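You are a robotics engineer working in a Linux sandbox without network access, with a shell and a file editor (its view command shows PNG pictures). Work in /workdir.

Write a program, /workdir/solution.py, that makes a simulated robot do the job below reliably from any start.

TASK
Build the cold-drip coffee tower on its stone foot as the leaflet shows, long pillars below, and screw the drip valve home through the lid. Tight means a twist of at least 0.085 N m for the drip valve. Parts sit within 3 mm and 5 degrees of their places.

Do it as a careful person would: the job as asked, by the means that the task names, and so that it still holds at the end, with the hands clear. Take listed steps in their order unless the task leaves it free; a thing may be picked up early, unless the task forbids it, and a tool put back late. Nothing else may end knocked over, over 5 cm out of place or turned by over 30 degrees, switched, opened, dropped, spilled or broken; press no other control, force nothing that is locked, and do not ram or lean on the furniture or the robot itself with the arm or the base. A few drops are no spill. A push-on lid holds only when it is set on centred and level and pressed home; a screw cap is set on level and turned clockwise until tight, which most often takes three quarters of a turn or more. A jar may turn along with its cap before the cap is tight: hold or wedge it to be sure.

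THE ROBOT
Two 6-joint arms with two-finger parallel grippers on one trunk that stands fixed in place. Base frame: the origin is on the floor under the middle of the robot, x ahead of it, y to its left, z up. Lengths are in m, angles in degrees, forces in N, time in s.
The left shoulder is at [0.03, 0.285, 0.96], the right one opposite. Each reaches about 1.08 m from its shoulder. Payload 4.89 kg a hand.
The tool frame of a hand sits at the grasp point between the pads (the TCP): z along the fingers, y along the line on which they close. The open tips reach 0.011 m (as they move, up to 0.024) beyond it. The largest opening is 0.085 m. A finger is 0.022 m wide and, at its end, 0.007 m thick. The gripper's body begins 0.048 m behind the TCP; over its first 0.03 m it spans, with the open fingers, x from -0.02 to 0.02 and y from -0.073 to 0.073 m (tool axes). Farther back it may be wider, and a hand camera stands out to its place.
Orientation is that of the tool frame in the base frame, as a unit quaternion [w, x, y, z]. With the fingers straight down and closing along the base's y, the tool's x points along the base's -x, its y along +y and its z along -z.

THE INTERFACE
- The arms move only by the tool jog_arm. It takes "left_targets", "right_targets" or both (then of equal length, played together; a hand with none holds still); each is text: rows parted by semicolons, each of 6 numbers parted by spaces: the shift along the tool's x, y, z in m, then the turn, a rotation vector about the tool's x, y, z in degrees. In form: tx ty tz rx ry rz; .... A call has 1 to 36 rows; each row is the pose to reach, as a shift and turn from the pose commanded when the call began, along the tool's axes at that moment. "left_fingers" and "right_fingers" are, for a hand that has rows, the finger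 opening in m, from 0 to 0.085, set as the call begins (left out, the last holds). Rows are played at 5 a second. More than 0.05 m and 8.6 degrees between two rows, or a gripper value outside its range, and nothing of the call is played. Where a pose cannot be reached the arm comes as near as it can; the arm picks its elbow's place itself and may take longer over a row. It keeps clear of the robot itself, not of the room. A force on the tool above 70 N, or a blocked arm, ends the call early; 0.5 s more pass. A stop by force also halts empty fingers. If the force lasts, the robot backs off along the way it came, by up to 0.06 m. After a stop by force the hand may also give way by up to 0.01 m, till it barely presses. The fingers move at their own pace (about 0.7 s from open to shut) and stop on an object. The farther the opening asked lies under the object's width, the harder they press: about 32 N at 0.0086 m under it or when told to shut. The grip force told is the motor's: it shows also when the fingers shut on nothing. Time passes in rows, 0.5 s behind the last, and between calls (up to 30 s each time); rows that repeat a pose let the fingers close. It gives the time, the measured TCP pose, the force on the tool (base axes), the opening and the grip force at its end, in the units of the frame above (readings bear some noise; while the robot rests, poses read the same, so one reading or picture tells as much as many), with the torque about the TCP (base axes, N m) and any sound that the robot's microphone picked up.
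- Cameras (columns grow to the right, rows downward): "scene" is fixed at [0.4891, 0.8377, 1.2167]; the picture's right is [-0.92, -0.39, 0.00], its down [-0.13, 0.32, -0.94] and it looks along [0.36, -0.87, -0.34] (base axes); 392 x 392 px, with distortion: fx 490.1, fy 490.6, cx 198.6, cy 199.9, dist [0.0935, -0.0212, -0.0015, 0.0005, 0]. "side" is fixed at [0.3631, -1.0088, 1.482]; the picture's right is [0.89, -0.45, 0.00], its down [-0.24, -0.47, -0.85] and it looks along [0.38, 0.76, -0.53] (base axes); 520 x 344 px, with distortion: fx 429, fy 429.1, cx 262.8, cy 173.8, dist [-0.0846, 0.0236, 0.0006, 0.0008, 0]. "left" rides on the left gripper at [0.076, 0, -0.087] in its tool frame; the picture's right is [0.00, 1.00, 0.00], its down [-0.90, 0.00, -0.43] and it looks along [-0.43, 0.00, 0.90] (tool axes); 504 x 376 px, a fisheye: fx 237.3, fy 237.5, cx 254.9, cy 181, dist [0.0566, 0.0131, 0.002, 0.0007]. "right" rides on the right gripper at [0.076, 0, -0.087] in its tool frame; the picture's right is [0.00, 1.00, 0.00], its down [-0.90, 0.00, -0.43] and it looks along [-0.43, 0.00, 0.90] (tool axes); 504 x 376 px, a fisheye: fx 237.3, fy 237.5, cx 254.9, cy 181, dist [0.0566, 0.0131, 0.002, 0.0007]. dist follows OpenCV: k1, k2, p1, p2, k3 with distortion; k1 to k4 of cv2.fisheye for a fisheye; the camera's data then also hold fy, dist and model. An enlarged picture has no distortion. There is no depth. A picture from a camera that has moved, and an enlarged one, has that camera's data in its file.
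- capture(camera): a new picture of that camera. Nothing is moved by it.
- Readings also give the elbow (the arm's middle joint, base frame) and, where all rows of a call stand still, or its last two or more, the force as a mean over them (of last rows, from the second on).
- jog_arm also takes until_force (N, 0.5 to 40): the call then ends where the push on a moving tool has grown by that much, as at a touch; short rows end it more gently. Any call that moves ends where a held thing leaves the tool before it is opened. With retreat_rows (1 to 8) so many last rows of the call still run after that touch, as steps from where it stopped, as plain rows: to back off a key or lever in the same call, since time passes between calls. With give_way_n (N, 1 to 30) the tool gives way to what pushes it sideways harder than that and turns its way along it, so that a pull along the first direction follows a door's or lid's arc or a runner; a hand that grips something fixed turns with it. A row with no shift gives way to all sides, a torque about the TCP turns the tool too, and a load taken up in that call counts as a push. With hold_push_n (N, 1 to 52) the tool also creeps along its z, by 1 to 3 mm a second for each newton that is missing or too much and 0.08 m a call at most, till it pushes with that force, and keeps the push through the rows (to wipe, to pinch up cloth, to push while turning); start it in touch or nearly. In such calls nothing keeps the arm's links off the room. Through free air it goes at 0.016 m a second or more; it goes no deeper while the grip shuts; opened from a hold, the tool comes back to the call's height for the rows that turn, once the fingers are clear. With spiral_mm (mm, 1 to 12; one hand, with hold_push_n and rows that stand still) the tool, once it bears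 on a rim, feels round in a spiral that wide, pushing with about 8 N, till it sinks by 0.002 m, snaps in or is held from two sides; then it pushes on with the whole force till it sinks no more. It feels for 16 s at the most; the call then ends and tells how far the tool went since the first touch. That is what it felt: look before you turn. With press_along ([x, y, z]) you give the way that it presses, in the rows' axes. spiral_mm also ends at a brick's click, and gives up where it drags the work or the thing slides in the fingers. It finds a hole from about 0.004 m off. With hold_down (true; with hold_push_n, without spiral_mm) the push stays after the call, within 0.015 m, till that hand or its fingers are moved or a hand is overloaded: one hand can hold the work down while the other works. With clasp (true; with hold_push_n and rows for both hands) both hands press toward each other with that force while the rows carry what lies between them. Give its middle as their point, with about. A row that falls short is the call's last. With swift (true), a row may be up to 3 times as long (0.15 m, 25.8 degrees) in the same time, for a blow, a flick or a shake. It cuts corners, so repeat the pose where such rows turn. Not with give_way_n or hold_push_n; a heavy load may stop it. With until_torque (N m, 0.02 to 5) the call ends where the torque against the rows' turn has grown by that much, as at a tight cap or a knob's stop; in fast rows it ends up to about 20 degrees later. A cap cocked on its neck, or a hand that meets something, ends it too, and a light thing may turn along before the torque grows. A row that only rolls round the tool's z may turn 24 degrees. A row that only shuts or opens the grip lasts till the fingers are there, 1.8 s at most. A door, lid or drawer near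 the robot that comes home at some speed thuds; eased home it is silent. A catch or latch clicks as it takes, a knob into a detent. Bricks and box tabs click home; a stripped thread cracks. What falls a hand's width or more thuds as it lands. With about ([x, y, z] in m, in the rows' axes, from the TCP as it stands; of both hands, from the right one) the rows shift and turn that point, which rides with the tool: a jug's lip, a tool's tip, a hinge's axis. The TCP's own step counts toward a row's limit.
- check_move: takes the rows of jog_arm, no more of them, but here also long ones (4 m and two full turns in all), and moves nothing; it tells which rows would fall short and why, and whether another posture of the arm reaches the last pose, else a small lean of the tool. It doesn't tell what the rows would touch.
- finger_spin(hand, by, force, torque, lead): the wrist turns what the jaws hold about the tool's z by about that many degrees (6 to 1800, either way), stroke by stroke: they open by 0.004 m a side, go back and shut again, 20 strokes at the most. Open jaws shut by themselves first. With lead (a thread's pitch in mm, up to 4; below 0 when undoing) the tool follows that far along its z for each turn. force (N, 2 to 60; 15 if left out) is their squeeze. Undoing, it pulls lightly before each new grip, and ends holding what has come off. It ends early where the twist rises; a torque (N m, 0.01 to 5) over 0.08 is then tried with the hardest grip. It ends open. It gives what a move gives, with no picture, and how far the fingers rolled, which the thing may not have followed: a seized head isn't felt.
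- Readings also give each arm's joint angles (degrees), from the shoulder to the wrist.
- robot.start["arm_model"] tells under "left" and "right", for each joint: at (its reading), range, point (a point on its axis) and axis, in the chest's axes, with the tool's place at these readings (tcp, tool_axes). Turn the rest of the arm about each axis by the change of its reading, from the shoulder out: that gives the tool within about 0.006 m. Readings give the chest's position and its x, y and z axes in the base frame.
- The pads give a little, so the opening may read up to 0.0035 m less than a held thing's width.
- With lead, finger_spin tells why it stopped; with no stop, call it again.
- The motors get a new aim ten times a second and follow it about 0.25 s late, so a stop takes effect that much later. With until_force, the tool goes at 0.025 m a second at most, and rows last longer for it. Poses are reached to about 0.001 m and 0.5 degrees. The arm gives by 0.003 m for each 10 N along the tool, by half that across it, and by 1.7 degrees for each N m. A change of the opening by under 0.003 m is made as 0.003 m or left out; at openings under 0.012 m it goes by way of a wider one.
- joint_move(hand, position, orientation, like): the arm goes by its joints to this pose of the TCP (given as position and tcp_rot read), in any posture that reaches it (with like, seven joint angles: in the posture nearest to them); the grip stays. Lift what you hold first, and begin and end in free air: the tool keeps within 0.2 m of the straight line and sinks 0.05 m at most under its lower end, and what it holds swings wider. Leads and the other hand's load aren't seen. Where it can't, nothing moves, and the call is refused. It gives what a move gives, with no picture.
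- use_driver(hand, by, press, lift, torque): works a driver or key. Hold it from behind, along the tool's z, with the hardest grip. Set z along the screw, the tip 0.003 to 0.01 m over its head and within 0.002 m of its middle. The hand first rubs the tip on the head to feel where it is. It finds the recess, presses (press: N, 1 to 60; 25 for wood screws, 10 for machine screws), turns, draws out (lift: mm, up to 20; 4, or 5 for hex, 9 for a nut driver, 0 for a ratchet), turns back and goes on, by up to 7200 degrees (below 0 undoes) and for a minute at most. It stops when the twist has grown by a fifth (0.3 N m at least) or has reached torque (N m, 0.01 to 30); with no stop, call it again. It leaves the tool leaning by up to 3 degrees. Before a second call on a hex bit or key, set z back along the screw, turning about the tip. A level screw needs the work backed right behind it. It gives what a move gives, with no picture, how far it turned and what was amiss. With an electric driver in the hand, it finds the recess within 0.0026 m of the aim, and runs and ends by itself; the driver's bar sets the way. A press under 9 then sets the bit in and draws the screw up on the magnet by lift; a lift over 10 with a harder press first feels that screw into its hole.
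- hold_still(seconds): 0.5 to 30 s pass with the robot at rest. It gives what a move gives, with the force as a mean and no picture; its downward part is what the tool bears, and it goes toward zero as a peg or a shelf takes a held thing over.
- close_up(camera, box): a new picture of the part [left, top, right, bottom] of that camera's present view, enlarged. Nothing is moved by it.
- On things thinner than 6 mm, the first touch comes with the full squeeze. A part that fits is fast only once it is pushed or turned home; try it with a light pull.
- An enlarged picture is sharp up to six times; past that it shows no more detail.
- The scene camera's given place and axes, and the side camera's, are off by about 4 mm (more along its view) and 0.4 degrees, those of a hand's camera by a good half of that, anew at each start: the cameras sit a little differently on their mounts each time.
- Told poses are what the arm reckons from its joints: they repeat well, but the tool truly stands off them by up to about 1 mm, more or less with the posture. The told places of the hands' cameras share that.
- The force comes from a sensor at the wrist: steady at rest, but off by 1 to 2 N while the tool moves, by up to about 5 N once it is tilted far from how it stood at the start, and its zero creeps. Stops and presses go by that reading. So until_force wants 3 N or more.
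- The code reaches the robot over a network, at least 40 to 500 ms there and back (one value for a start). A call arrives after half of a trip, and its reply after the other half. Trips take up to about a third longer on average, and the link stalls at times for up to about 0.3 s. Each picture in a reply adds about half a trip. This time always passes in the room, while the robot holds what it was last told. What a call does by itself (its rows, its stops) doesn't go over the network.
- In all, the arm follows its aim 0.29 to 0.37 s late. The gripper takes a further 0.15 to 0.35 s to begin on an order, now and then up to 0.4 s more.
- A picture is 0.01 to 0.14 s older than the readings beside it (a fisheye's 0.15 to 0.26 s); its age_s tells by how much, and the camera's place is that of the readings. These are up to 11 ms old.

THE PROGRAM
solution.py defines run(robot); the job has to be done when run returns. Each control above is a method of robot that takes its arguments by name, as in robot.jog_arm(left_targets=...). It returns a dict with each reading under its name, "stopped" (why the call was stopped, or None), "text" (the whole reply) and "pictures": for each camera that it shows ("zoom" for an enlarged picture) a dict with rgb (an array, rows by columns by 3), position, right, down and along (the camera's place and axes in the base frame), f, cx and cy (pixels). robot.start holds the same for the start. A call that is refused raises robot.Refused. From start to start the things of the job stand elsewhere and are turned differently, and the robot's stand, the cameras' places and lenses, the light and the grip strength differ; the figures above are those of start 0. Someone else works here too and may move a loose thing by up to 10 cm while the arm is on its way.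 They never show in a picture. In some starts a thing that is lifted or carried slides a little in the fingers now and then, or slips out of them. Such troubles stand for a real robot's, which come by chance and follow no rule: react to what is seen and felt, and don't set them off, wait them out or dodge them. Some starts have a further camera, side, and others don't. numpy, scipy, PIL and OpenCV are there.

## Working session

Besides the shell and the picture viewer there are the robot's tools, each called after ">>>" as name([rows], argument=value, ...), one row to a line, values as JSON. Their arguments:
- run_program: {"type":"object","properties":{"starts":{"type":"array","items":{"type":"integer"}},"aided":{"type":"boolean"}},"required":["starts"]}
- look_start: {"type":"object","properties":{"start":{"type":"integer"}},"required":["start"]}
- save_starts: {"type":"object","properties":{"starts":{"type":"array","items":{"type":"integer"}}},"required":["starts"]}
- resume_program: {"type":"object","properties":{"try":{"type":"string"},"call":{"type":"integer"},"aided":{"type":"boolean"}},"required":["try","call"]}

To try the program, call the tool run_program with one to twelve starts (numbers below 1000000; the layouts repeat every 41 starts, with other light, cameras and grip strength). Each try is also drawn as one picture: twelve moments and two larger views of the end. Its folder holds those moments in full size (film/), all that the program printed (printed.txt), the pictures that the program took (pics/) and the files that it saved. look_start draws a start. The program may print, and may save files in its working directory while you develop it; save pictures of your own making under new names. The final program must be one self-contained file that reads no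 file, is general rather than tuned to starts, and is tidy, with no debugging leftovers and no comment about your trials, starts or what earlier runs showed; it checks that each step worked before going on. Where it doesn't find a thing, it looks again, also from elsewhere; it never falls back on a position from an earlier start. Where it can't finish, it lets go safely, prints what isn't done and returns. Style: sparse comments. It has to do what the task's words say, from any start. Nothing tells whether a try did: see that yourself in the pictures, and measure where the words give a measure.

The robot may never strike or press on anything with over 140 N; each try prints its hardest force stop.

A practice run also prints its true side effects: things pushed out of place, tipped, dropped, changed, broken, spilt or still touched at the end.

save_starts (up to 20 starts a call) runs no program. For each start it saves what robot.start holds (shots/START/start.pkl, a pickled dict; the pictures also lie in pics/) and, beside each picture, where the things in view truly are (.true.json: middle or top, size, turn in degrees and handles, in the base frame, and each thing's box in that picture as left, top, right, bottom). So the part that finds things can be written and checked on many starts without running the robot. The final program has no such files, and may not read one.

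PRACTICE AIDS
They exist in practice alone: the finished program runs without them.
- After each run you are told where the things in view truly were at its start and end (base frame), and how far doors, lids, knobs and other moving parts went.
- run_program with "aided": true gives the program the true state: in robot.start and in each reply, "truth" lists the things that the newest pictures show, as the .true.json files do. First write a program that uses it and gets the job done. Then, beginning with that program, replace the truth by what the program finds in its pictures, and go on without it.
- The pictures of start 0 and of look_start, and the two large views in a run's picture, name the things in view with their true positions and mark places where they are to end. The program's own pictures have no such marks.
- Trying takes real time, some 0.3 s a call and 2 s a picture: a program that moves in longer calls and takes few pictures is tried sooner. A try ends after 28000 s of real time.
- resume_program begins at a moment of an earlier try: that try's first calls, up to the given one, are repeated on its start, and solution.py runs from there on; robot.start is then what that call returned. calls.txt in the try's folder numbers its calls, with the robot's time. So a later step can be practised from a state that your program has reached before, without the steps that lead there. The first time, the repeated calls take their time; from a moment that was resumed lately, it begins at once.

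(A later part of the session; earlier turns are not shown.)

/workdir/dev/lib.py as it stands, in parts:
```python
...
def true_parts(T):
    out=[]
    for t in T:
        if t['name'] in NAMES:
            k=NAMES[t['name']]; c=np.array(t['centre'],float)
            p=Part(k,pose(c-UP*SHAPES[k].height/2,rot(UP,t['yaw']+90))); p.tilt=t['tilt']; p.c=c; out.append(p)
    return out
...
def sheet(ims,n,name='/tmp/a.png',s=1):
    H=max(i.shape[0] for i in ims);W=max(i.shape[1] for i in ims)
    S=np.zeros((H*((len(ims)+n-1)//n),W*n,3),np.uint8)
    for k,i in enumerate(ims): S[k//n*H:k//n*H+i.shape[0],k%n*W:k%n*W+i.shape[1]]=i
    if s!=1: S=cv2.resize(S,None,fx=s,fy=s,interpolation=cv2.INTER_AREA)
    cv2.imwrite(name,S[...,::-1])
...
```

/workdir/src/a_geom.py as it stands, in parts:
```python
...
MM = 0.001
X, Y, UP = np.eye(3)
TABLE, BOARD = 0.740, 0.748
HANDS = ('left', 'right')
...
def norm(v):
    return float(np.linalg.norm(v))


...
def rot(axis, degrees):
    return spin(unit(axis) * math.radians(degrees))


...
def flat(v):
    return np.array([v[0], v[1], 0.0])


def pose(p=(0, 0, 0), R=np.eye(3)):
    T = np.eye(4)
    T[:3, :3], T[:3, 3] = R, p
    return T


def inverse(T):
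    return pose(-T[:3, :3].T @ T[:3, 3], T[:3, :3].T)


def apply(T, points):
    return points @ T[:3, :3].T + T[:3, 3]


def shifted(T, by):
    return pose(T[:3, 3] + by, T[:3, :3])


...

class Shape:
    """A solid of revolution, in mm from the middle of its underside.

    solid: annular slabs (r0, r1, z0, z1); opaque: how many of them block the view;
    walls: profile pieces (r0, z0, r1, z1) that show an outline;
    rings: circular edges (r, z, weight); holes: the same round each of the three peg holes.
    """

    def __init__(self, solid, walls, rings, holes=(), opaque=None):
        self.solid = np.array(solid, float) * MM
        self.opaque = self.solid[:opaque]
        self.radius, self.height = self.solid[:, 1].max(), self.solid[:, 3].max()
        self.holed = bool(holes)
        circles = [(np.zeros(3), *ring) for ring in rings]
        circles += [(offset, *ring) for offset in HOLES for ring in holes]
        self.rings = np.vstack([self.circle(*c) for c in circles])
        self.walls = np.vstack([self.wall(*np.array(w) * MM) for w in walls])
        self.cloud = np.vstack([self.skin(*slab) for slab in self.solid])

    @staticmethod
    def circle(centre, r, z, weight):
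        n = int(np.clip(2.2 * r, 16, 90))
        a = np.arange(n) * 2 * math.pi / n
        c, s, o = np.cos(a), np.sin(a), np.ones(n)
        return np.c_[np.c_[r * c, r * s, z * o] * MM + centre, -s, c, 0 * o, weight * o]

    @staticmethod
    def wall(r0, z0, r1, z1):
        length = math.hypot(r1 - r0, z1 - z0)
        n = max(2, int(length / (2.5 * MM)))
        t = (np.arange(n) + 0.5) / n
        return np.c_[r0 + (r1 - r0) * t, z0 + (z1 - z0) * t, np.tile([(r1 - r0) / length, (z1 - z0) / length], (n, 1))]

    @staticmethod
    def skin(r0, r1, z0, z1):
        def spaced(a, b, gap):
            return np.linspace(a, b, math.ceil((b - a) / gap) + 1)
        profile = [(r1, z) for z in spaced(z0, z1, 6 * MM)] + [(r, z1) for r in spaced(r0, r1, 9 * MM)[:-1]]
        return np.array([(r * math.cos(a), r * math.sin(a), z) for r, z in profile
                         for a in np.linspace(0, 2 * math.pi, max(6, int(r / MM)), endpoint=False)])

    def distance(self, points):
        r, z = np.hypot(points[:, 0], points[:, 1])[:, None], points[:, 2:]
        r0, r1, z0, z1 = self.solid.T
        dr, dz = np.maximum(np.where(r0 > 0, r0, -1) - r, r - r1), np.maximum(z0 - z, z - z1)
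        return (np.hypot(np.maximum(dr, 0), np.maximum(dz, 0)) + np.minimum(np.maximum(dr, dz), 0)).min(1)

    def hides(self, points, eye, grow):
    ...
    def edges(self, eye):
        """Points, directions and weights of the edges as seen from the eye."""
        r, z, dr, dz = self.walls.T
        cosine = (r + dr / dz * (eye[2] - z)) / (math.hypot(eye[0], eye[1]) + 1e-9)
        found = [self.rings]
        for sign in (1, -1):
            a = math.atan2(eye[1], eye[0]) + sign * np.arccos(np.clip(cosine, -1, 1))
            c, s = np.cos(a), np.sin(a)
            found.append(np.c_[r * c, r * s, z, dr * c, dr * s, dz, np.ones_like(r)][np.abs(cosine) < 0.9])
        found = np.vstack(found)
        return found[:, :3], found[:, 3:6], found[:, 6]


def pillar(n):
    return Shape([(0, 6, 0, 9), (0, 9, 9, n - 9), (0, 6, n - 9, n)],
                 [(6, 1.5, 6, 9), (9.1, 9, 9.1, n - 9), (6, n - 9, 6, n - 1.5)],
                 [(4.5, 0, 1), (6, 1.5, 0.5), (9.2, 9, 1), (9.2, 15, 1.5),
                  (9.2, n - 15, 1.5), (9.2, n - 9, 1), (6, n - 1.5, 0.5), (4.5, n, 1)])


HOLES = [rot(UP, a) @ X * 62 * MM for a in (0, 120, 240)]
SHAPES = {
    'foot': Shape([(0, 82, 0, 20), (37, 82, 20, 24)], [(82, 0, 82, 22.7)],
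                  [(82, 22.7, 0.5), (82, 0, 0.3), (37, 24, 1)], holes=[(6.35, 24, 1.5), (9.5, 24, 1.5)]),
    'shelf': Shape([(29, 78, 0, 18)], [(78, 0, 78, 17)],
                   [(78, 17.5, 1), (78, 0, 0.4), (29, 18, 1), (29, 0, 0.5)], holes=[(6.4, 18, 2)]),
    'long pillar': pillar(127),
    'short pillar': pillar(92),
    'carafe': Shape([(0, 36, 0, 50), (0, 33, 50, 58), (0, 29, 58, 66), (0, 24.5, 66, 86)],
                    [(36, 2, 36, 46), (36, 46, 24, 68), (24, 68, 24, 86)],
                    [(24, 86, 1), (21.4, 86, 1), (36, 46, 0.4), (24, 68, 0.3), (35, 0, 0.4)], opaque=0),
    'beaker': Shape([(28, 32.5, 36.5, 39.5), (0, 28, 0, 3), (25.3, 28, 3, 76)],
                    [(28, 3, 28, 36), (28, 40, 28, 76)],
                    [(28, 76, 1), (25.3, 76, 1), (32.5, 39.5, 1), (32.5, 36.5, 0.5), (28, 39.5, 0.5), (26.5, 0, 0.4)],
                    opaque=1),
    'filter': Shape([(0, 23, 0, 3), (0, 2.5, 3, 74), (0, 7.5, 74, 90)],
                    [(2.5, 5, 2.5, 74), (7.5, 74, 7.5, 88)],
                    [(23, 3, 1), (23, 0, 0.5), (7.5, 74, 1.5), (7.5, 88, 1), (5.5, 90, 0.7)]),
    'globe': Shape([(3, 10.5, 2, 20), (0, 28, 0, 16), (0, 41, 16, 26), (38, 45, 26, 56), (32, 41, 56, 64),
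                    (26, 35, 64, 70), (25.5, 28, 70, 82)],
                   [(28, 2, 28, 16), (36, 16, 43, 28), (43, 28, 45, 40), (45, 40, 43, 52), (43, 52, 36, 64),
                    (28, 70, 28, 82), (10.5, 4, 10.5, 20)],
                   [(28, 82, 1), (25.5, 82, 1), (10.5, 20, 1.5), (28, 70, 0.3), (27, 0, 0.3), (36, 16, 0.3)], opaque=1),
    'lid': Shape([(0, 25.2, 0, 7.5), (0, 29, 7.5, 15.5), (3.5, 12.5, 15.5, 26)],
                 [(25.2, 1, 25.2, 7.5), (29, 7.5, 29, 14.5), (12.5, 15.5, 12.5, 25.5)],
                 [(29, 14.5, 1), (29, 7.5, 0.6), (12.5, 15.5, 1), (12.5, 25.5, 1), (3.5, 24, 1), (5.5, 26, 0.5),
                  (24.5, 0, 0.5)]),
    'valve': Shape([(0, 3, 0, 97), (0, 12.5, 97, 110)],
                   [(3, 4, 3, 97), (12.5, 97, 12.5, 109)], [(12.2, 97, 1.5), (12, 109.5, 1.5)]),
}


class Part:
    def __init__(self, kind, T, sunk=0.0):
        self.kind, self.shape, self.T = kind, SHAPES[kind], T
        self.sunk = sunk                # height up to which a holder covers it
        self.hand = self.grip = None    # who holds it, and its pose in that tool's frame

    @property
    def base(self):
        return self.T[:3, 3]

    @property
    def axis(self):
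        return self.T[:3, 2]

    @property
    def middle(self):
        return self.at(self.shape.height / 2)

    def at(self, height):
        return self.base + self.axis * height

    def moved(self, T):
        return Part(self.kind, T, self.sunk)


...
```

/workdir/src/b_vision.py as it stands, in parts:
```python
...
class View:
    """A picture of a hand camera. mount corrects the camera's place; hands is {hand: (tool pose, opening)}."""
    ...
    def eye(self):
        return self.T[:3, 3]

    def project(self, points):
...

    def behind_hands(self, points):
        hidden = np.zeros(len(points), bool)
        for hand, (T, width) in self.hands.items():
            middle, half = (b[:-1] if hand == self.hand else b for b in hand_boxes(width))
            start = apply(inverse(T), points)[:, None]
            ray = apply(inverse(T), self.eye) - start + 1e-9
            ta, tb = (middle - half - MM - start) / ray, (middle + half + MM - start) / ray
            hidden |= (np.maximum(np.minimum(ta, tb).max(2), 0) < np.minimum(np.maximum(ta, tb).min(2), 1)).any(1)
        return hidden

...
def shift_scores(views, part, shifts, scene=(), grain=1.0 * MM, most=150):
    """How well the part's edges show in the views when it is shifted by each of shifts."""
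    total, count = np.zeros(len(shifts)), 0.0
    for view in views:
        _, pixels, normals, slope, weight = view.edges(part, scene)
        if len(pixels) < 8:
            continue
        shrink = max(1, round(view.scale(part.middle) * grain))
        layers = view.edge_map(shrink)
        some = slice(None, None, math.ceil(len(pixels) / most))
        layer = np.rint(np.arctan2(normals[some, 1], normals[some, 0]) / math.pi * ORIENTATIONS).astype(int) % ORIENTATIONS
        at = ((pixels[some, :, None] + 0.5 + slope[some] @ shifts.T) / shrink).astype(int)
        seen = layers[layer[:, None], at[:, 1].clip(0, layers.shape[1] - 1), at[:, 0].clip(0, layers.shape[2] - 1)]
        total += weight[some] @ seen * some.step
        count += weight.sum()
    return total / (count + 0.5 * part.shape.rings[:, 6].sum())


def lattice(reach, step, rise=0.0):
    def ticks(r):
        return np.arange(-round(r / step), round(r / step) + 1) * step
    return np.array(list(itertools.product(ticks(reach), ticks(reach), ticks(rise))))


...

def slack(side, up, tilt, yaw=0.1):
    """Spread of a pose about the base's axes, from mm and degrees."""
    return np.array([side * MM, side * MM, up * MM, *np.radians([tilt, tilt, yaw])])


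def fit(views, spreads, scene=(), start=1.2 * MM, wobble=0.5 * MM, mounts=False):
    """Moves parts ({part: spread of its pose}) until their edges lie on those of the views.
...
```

View /tmp/a.png

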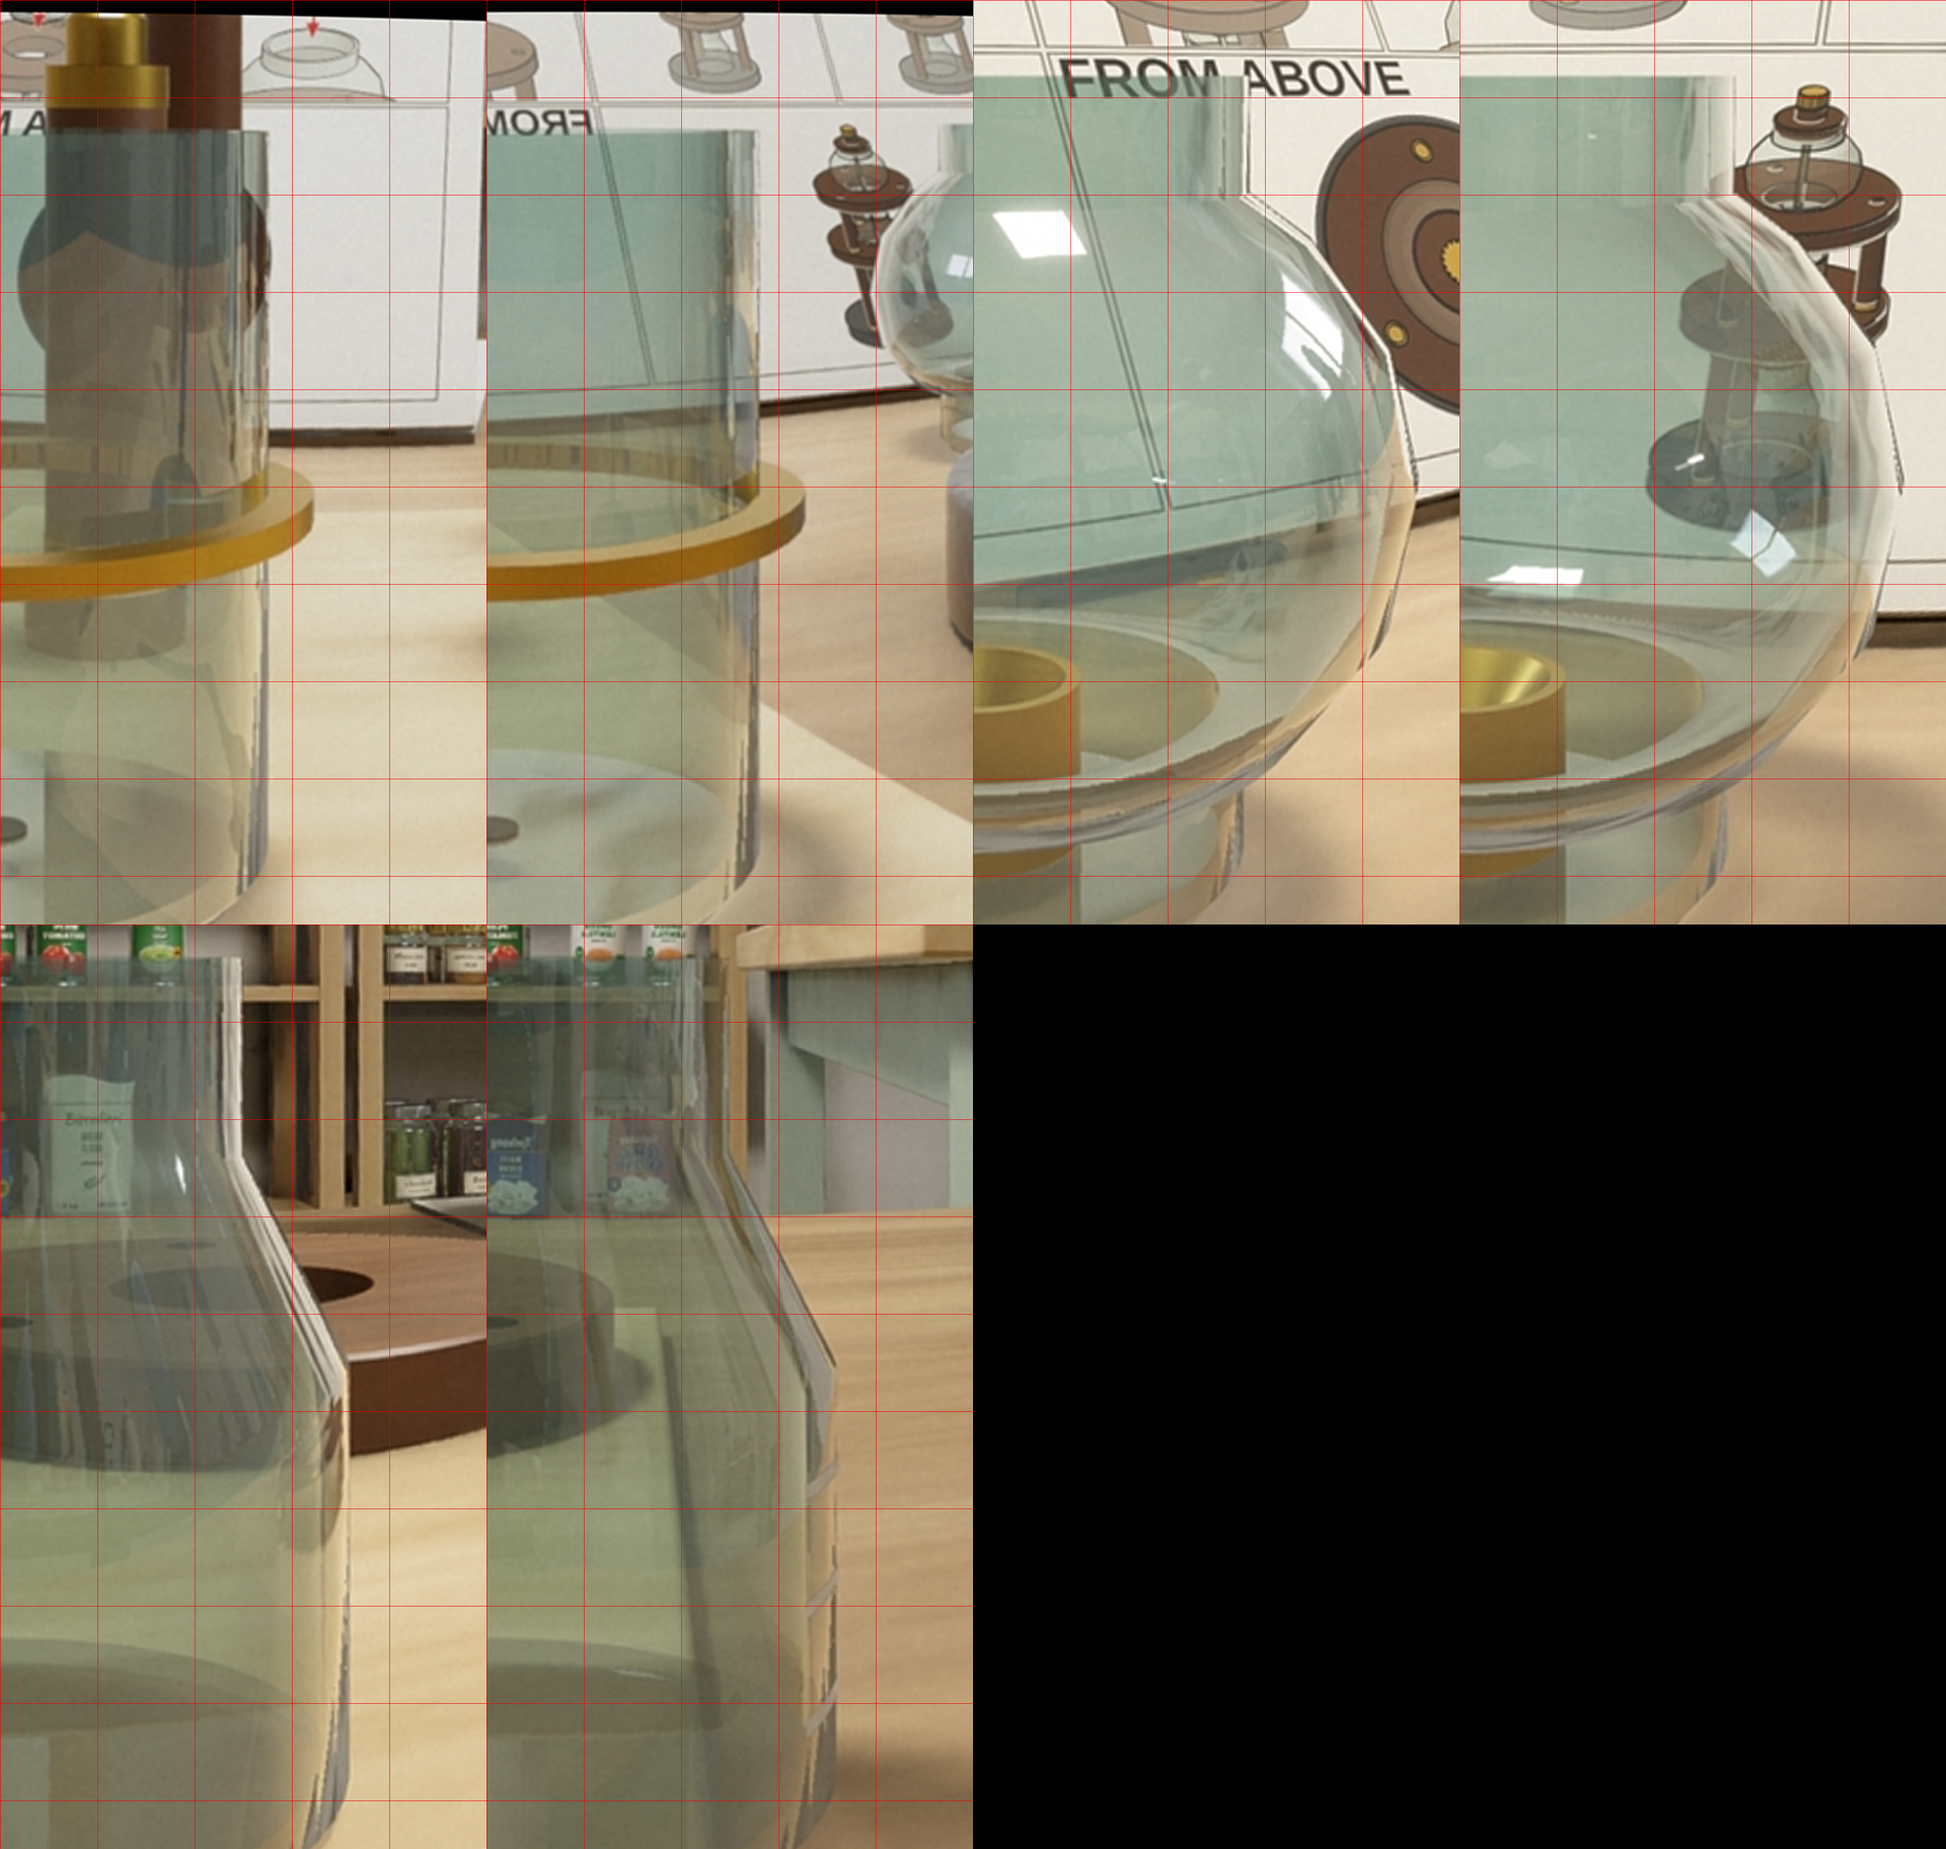

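```bash
cd /workdir/src; python3 - <<'E'
s=open('a_geom.py').read()
a=s.index("class Shape:"); b=s.index("    @staticmethod\n    def skin")
s=s[:a]+'''class Shape:
    """A solid of revolution, in mm from the middle of its underside.

    solid: annular slabs (r0, r1, z0, z1), of which the first few are opaque;
    walls: lines of (r, z) that show an outline; rings: circular edges (r, z, weight);
    holes: such edges round each of the three peg holes.
    """

    def __init__(self, solid, walls, rings, holes=(), opaque=None):
        self.solid = np.array(solid, float) * MM
        self.opaque = self.solid[:opaque]
        self.radius, self.height = self.solid[:, 1].max(), self.solid[:, 3].max()
        self.holed = bool(holes)
        circles = [self.circle(*ring) for ring in rings]
        circles += [self.circle(*ring, centre=offset) for offset in HOLES for ring in holes]
        self.richness = sum(c[:, 6].sum() for c in circles)
        for line in map(np.array, walls):
            circles += [self.circle(*b, 0.8, faces=(b - a, c - b)) for a, b, c in zip(line, line[1:], line[2:])]
        self.rings = np.vstack(circles)
        self.walls = np.vstack([self.wall(*a, *b) for line in walls for a, b in zip(line, line[1:])])
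        self.cloud = np.vstack([self.skin(*slab) for slab in self.solid])

    @staticmethod
    def circle(r, z, weight, centre=0.0, faces=((1, 0), (-1, 0))):
        """Rows of point, direction, weight and two normals; it shows where just one of these faces the eye."""
        n = int(np.clip(2.2 * r, 16, 90))
        a = np.arange(n) * 2 * math.pi / n
        c, s, o = np.cos(a), np.sin(a), np.ones(n)
        normals = np.hstack([np.c_[dz * c, dz * s, -dr * o] for dr, dz in faces])
        return np.c_[np.c_[r * c, r * s, z * o] * MM + centre, -s, c, 0 * o, weight * o, normals]

    @staticmethod
    def wall(r0, z0, r1, z1):
        length = math.hypot(r1 - r0, z1 - z0)
        n = max(2, int(length / 2.5))
        t = (np.arange(n) + 0.5) / n
        slope = np.tile([(r1 - r0) / length, (z1 - z0) / length], (n, 1))
        return np.c_[(r0 + (r1 - r0) * t) * MM, (z0 + (z1 - z0) * t) * MM, slope]

'''+s[b:]
s=s.replace("""        found = [self.rings]
""","""        sight = eye - self.rings[:, :3]
        found = [self.rings[(sight * self.rings[:, 7:10]).sum(1) * (sight * self.rings[:, 10:]).sum(1) <= 0, :7]]
""").replace("np.abs(cosine) < 0.9]","np.abs(cosine) < 0.97]")
a=s.index("def pillar(n):"); b=s.index("class Part:")
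s=s[:a]+'''def pillar(n):
    return Shape([(0, 4.5, 0, n), (0, 6, 1.5, n - 1.5), (0, 9.1, 9, n - 9)],
                 [[(6, 1.5), (6, 9)], [(9.1, 9), (9.1, n - 9)], [(6, n - 9), (6, n - 1.5)]],
                 [(4.5, 0, 1), (6, 1.5, 0.7), (9.2, 9, 1), (9.2, 15, 1.5),
                  (9.2, n - 15, 1.5), (9.2, n - 9, 1), (6, n - 1.5, 0.7), (4.5, n, 1)])


HOLES = [rot(UP, a) @ X * 62 * MM for a in (0, 120, 240)]
SHAPES = {
    'foot': Shape([(0, 82, 0, 20), (37.3, 82, 20, 23), (37.3, 81, 23, 24)], [[(82, 1), (82, 23)]],
                  [(82, 23, 0.8), (82, 1, 0.2), (37.3, 24, 1), (37.2, 20.2, 0.5)],
                  holes=[(6.35, 24, 1.5), (9.5, 24, 1.5)]),
    'shelf': Shape([(28.5, 78, 0, 17), (28.5, 77, 17, 18)], [[(78, 1), (78, 17)]],
                   [(78, 17.1, 0.8), (77, 18, 0.4), (77.8, 0.5, 0.5), (28.5, 18, 1), (28.5, 0, 0.6)],
                   holes=[(6.4, 18, 2)]),
    'long pillar': pillar(127),
    'short pillar': pillar(92),
    'carafe': Shape([(0, 36, 0, 46), (27, 34, 46, 53), (23, 30, 53, 60), (22, 26, 60, 66), (22, 24.8, 66, 86.3)],
                    [[(33.9, 0), (35.9, 2), (35.9, 44.5), (24.8, 66)], [(24.8, 66), (24.8, 86)]],
                    [(24.8, 86.3, 1), (22, 86.3, 1), (33, 4.7, 0.5)], opaque=0),
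    'beaker': Shape([(27.8, 32.4, 36.6, 39.5), (0, 27.8, 0, 4), (25, 27.8, 4, 76.2)],
                    [[(25.8, 0), (27.8, 2), (27.8, 36)], [(27.8, 40), (27.8, 76)]],
                    [(27.8, 76.2, 1), (25, 76.2, 0.8), (32.4, 39.5, 1), (32.4, 36.6, 0.7), (27.8, 39.5, 0.7),
                     (25.1, 4.6, 0.4), (3, 4.8, 0.7)], opaque=1),
    'filter': Shape([(0, 23.5, 0, 3), (0, 2.5, 3, 74), (0, 7.5, 74, 88), (0, 5.5, 88, 90)],
                    [[(2.5, 5), (2.5, 74)], [(7.5, 74), (7.5, 88)]],
                    [(23.5, 3, 1), (23.5, 0, 0.5), (7.5, 74, 1.5), (7.5, 88, 1), (5.5, 90, 0.7)]),
    'globe': Shape([(9, 10.6, 4.6, 20), (0, 27.7, 0, 16), (30, 38, 16, 21), (34, 42, 21, 27), (39, 45, 27, 50),
                    (36, 42, 50, 57), (32, 38, 57, 63), (27, 33, 63, 67), (25.3, 28.2, 67, 82.2)],
                   [[(25.7, 0), (27.7, 2), (27.7, 15)], [(28.2, 70), (28.2, 82)], [(10.6, 5), (10.6, 20)],
                    [(33, 16), (42, 25), (45.2, 39.5), (42.6, 53.5), (35, 65), (28.2, 70)]],
                   [(28.2, 82.2, 1), (25.3, 82.2, 0.8), (10.6, 20.2, 1.5), (9.2, 20.2, 0.7), (10.6, 4.6, 0.7),
                    (25, 19, 0.6), (25.1, 4.7, 0.3)], opaque=1),
    'lid': Shape([(0, 24.8, 0, 7.5), (0, 29, 7.5, 14), (0, 27.5, 14, 15.5), (5, 12.5, 15.5, 26)],
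                 [[(24.8, 2), (24.8, 7.5)], [(29, 7.5), (29, 14)], [(12.5, 15.5), (12.5, 26)]],
                 [(29, 14, 1), (27.5, 15.5, 0.5), (29, 7.6, 0.7), (12.5, 15.5, 1), (12.5, 26, 1), (3.5, 24.2, 1),
                  (5.5, 26.3, 1), (23.5, 0.3, 0.4)]),
    'valve': Shape([(0, 3, 0, 97.3), (0, 12.2, 97.3, 109), (0, 11, 109, 110)],
                   [[(3, 4), (3, 97)], [(12.4, 97.3), (12.4, 109)]],
                   [(12.2, 97.3, 1.5), (12.2, 109, 1), (11, 110, 0.5)]),
}


'''+s[b:]
open('a_geom.py','w').write(s)
s=open('b_vision.py').read()
s=s.replace("0.5 * part.shape.rings[:, 6].sum()","0.5 * part.shape.richness")
s=s.replace('''def slack(''','''def candidates(views, probe, area, scene=(), poses=None, keep=4):
    """The best-scoring places for a part over an area (x0, x1, y0, y1), as (score, pose), best first."""
    shifts, found = lattice(0.024, 0.002), []
    for x, y in itertools.product(np.arange(area[0], area[1] + 0.024, 0.05), np.arange(area[2], area[3] + 0.024, 0.05)):
        near = [view for view in views if view.shows(np.array([x, y, probe.middle[2]]))]
        for T in poses or [probe.T]:
            T = shifted(T, flat([x, y] - probe.moved(T).middle[:2]))
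            scores = shift_scores(near, probe.moved(T), shifts, scene)
            for _ in range(2):
                k = scores.argmax()
                found.append((scores[k], shifted(T, shifts[k])))
                scores[np.linalg.norm(shifts - shifts[k], axis=1) < 0.012] = -1
    best = []
    for score, T in sorted(found, key=lambda f: -f[0]):
        part = probe.moved(T)
        if all(norm(part.middle - probe.moved(B).middle) > 0.012 for _, B in best) and not overlaps(part, scene):
            best.append((score, T))
            if len(best) == keep:
                break
    return best


def overlaps(part, scene):
    """Whether the part's place is taken by one of the scene."""
    for other in scene:
        if other is not part and norm(flat(other.middle - part.middle)) < 0.2:
            if norm(flat(other.middle - part.middle)) < 0.9 * max(other.shape.radius, part.shape.radius):
                return True
            if other.shape.distance(apply(inverse(other.T) @ part.T, part.shape.cloud)).min() < -5 * MM:
                return True
    return False


def slack(''')
s=s.replace('''    def behind_hands(''','''    def shows(self, point):
        pixel = self.project(point[None])[0]
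        return norm(point - self.eye) < 0.48 and (pixel > 0).all() and (pixel < self.size).all()

    def behind_hands(''')
open('b_vision.py','w').write(s)
E
cd ../dev; cat > t4.py <<'E'
exec(open('/workdir/dev/lib.py').read())
def load(n):
    L=pickle.load(open(f'/workdir/runs/017_start{n}/log.pkl','rb'))
    V=[View(c,h,np.eye(4),{h:(pose(*P),w)}) for h,c,P,w,T in L]
    TP=[]
    for e in L:
        for p in true_parts(e[4]):
            if not any(q.kind==p.kind and norm(q.c-p.c)<.01 for q in TP): TP.append(p)
    for h in HANDS:
        W=[v for v in V if v.hand==h]; P=[p.moved(p.T) for p in TP if p.tilt<1 and p.kind in('foot','shelf','long pillar','short pillar')]
        for p in P:
            if 'pillar' in p.kind: p.sunk=.0095
        for st in (4,2,1): fit(W,{p:slack(.4,.3,.1,5) for p in P},start=st*MM,mounts=True,wobble=.3*MM)
    return V,TP
if __name__=='__main__':
  for n in map(int,sys.argv[1:]):
    V,TP=load(n); scene=[]
    print('start',n)
    for kind,z,cnt in (('foot',TABLE,1),('shelf',BOARD,2),('long pillar',.749,3),('short pillar',.749,3),('valve',.748,1),('beaker',BOARD,1),('carafe',BOARD,1),('globe',.744,1),('filter',.745,1),('lid',.745,1)):
        t=time.time()
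        probe=Part(kind,pose([0,0,z]),.0095 if 'pillar' in kind else .026 if kind=='valve' else 0)
        C=candidates(V,probe,(.65,1.08,-.6,.55),scene,keep=cnt+2)
        tp=[p for p in TP if p.kind==kind]
        print('  %-13s'%kind,' '.join('%.2f(%3.0f)'%(s,min(norm(flat(T[:3,3]-p.c)) for p in tp)*1000) for s,T in C),'tilt',[p.tilt for p in tp if p.tilt>1],round(time.time()-t,1))
        for p in tp: scene.append(p)
E
(python3 t4.py 1 3 4 > /tmp/o1 &  python3 t4.py 12 28 30 >/tmp/o2; wait); cat /tmp/o1 /tmp/o2
```

```text
start 1
  foot          0.23(  1) 0.06(230) 0.05(420) tilt [] 1.7
  shelf         0.31(  2) 0.23(  2) 0.07(627) 0.05(458) tilt [] 1.3
  long pillar   0.30(  1) 0.28(  1) 0.26(  1) 0.16( 65) 0.14( 67) tilt [] 1.0
  short pillar  0.27(  2) 0.25(  2) 0.24(  1) 0.16( 94) 0.14( 56) tilt [] 1.3
  valve         0.23(  2) 0.13(273) 0.10(278) tilt [] 1.2
  beaker        0.20(  1) 0.07(250) 0.05(123) tilt [] 1.6
  carafe        0.23(  3) 0.10(404) 0.09(360) tilt [] 1.5
  globe         0.12(  3) 0.09(602) 0.05(205) tilt [] 1.8
  filter        0.13(  9) 0.12(  8) 0.09(610) tilt [16] 1.3
  lid           0.28(  2) 0.11(389) 0.06(401) tilt [] 1.2
start 3
  foot          0.23(  1) 0.06(439) 0.05(214) tilt [] 1.8
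  shelf         0.30(  1) 0.17(  3) 0.05(204) 0.04(105) tilt [] 1.3
  long pillar   0.32(  1) 0.29(  1) 0.28(  1) 0.17( 67) 0.16( 19) tilt [] 1.1
  short pillar  0.25(  2) 0.24(  2) 0.23(  1) 0.17( 56) 0.14( 79) tilt [] 1.2
  valve         0.23(  2) 0.12(280) 0.11(236) tilt [] 1.2
  beaker        0.21(  1) 0.06(287) 0.05(221) tilt [] 1.8
  carafe        0.21(  2) 0.07(472) 0.07(334) tilt [] 1.6
  globe         0.07(  2) 0.07(461) 0.06(126) tilt [14] 1.7
  filter        0.27(  2) 0.09(561) 0.09(469) tilt [] 1.2
  lid           0.17(  6) 0.11(269) 0.08(416) tilt [18] 1.3
start 4
  foot          0.25(  1) 0.08(369) 0.07(329) tilt [] 1.8
  shelf         0.34(  3) 0.33(  0) 0.05(106) 0.05(419) tilt [] 2.0
  long pillar   0.32(  1) 0.32(  1) 0.31(  1) 0.16( 65) 0.15( 67) tilt [] 1.2
  short pillar  0.29(  1) 0.29(  1) 0.28(  2) 0.16( 59) 0.14( 82) tilt [] 1.4
  valve         0.30(  0) 0.12(224) 0.09(152) tilt [] 1.4
  beaker        0.21(  1) 0.08(384) 0.06(553) tilt [] 2.0
  carafe        0.21(  2) 0.10(539) 0.09(556) tilt [] 1.8
  globe         0.09(  7) 0.07(235) 0.07(174) tilt [12] 2.2
  filter        0.25(  1) 0.09(383) 0.08(451) tilt [] 1.5
  lid           0.18(  2) 0.10(196) 0.09(185) tilt [] 1.5
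start 12
  foot          0.23(  1) 0.07(327) 0.06(212) tilt [] 2.2
  shelf         0.35(  1) 0.24(  2) 0.05(475) 0.05(116) tilt [] 1.5
  long pillar   0.33(  1) 0.32(  1) 0.30(  1) 0.17( 65) 0.15( 65) tilt [] 1.1
  short pillar  0.29(  2) 0.28(  1) 0.27(  1) 0.17( 59) 0.15( 84) tilt [] 1.4
  valve         0.30(  0) 0.10(660) 0.10(562) tilt [] 1.3
  beaker        0.22(  1) 0.07(381) 0.07(505) tilt [] 1.9
  carafe        0.20(  3) 0.10(549) 0.09(628) tilt [] 1.7
  globe         0.11(  4) 0.07(289) 0.06(274) tilt [] 2.0
  filter        0.16(  8) 0.15( 10) 0.10(337) tilt [15] 1.3
  lid           0.22(  4) 0.11(153) 0.10(132) tilt [] 1.7
start 28
  foot          0.25(  1) 0.07(327) 0.06(214) tilt [] 1.7
  shelf         0.34(  1) 0.23(  2) 0.06(415) 0.05(401) tilt [] 1.4
  long pillar   0.33(  1) 0.30(  1) 0.30(  1) 0.15( 67) 0.15( 65) tilt [] 1.1
  short pillar  0.28(  1) 0.28(  2) 0.25(  1) 0.17( 76) 0.15( 82) tilt [] 1.3
  valve         0.27(  2) 0.11(154) 0.10(446) tilt [] 1.2
  beaker        0.21(  1) 0.08(555) 0.07(382) tilt [] 1.8
  carafe        0.19(  1) 0.10(617) 0.09(598) tilt [] 1.6
  globe         0.12(  1) 0.08(327) 0.06(192) tilt [] 1.8
  filter        0.22(  4) 0.09(182) 0.08(308) tilt [] 1.3
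  lid           0.17(  3) 0.10(304) 0.10(289) tilt [20] 1.7
start 30
  foot          0.25(  1) 0.07(246) 0.06(393) tilt [] 2.1
  shelf         0.28(  3) 0.26(  3) 0.05( 88) 0.05(463) tilt [] 1.6
  long pillar   0.32(  1) 0.30(  1) 0.28(  1) 0.18( 67) 0.18( 67) tilt [] 1.3
  short pillar  0.30(  2) 0.29(  2) 0.28(  2) 0.19( 77) 0.14( 82) tilt [] 1.5
  valve         0.26(  2) 0.11(155) 0.11(589) tilt [] 1.4
  beaker        0.21(  1) 0.08(182) 0.06(188) tilt [] 2.0
  carafe        0.22(  1) 0.08(704) 0.08(363) tilt [] 1.8
  globe         0.09(  4) 0.06(425) 0.05(135) tilt [] 2.1
  filter        0.17(  3) 0.09(337) 0.08( 18) tilt [] 1.5
  lid           0.19(  3) 0.10(340) 0.07(254) tilt [13] 1.6
```

```bash
cd /workdir/dev; cat > t5.py <<'E'
__name__='x'
exec(open('/workdir/dev/t4.py').read())
ims=[]
for n in (1,3,4,6,7,12,19,24,26,28,30,31):
    L=pickle.load(open(f'/workdir/runs/017_start{n}/log.pkl','rb'))
    ims.append(L[2][1]['rgb'][::-1,::-1])
sheet(ims,4)
E
python3 t5.py
```

```text
(no output)
```

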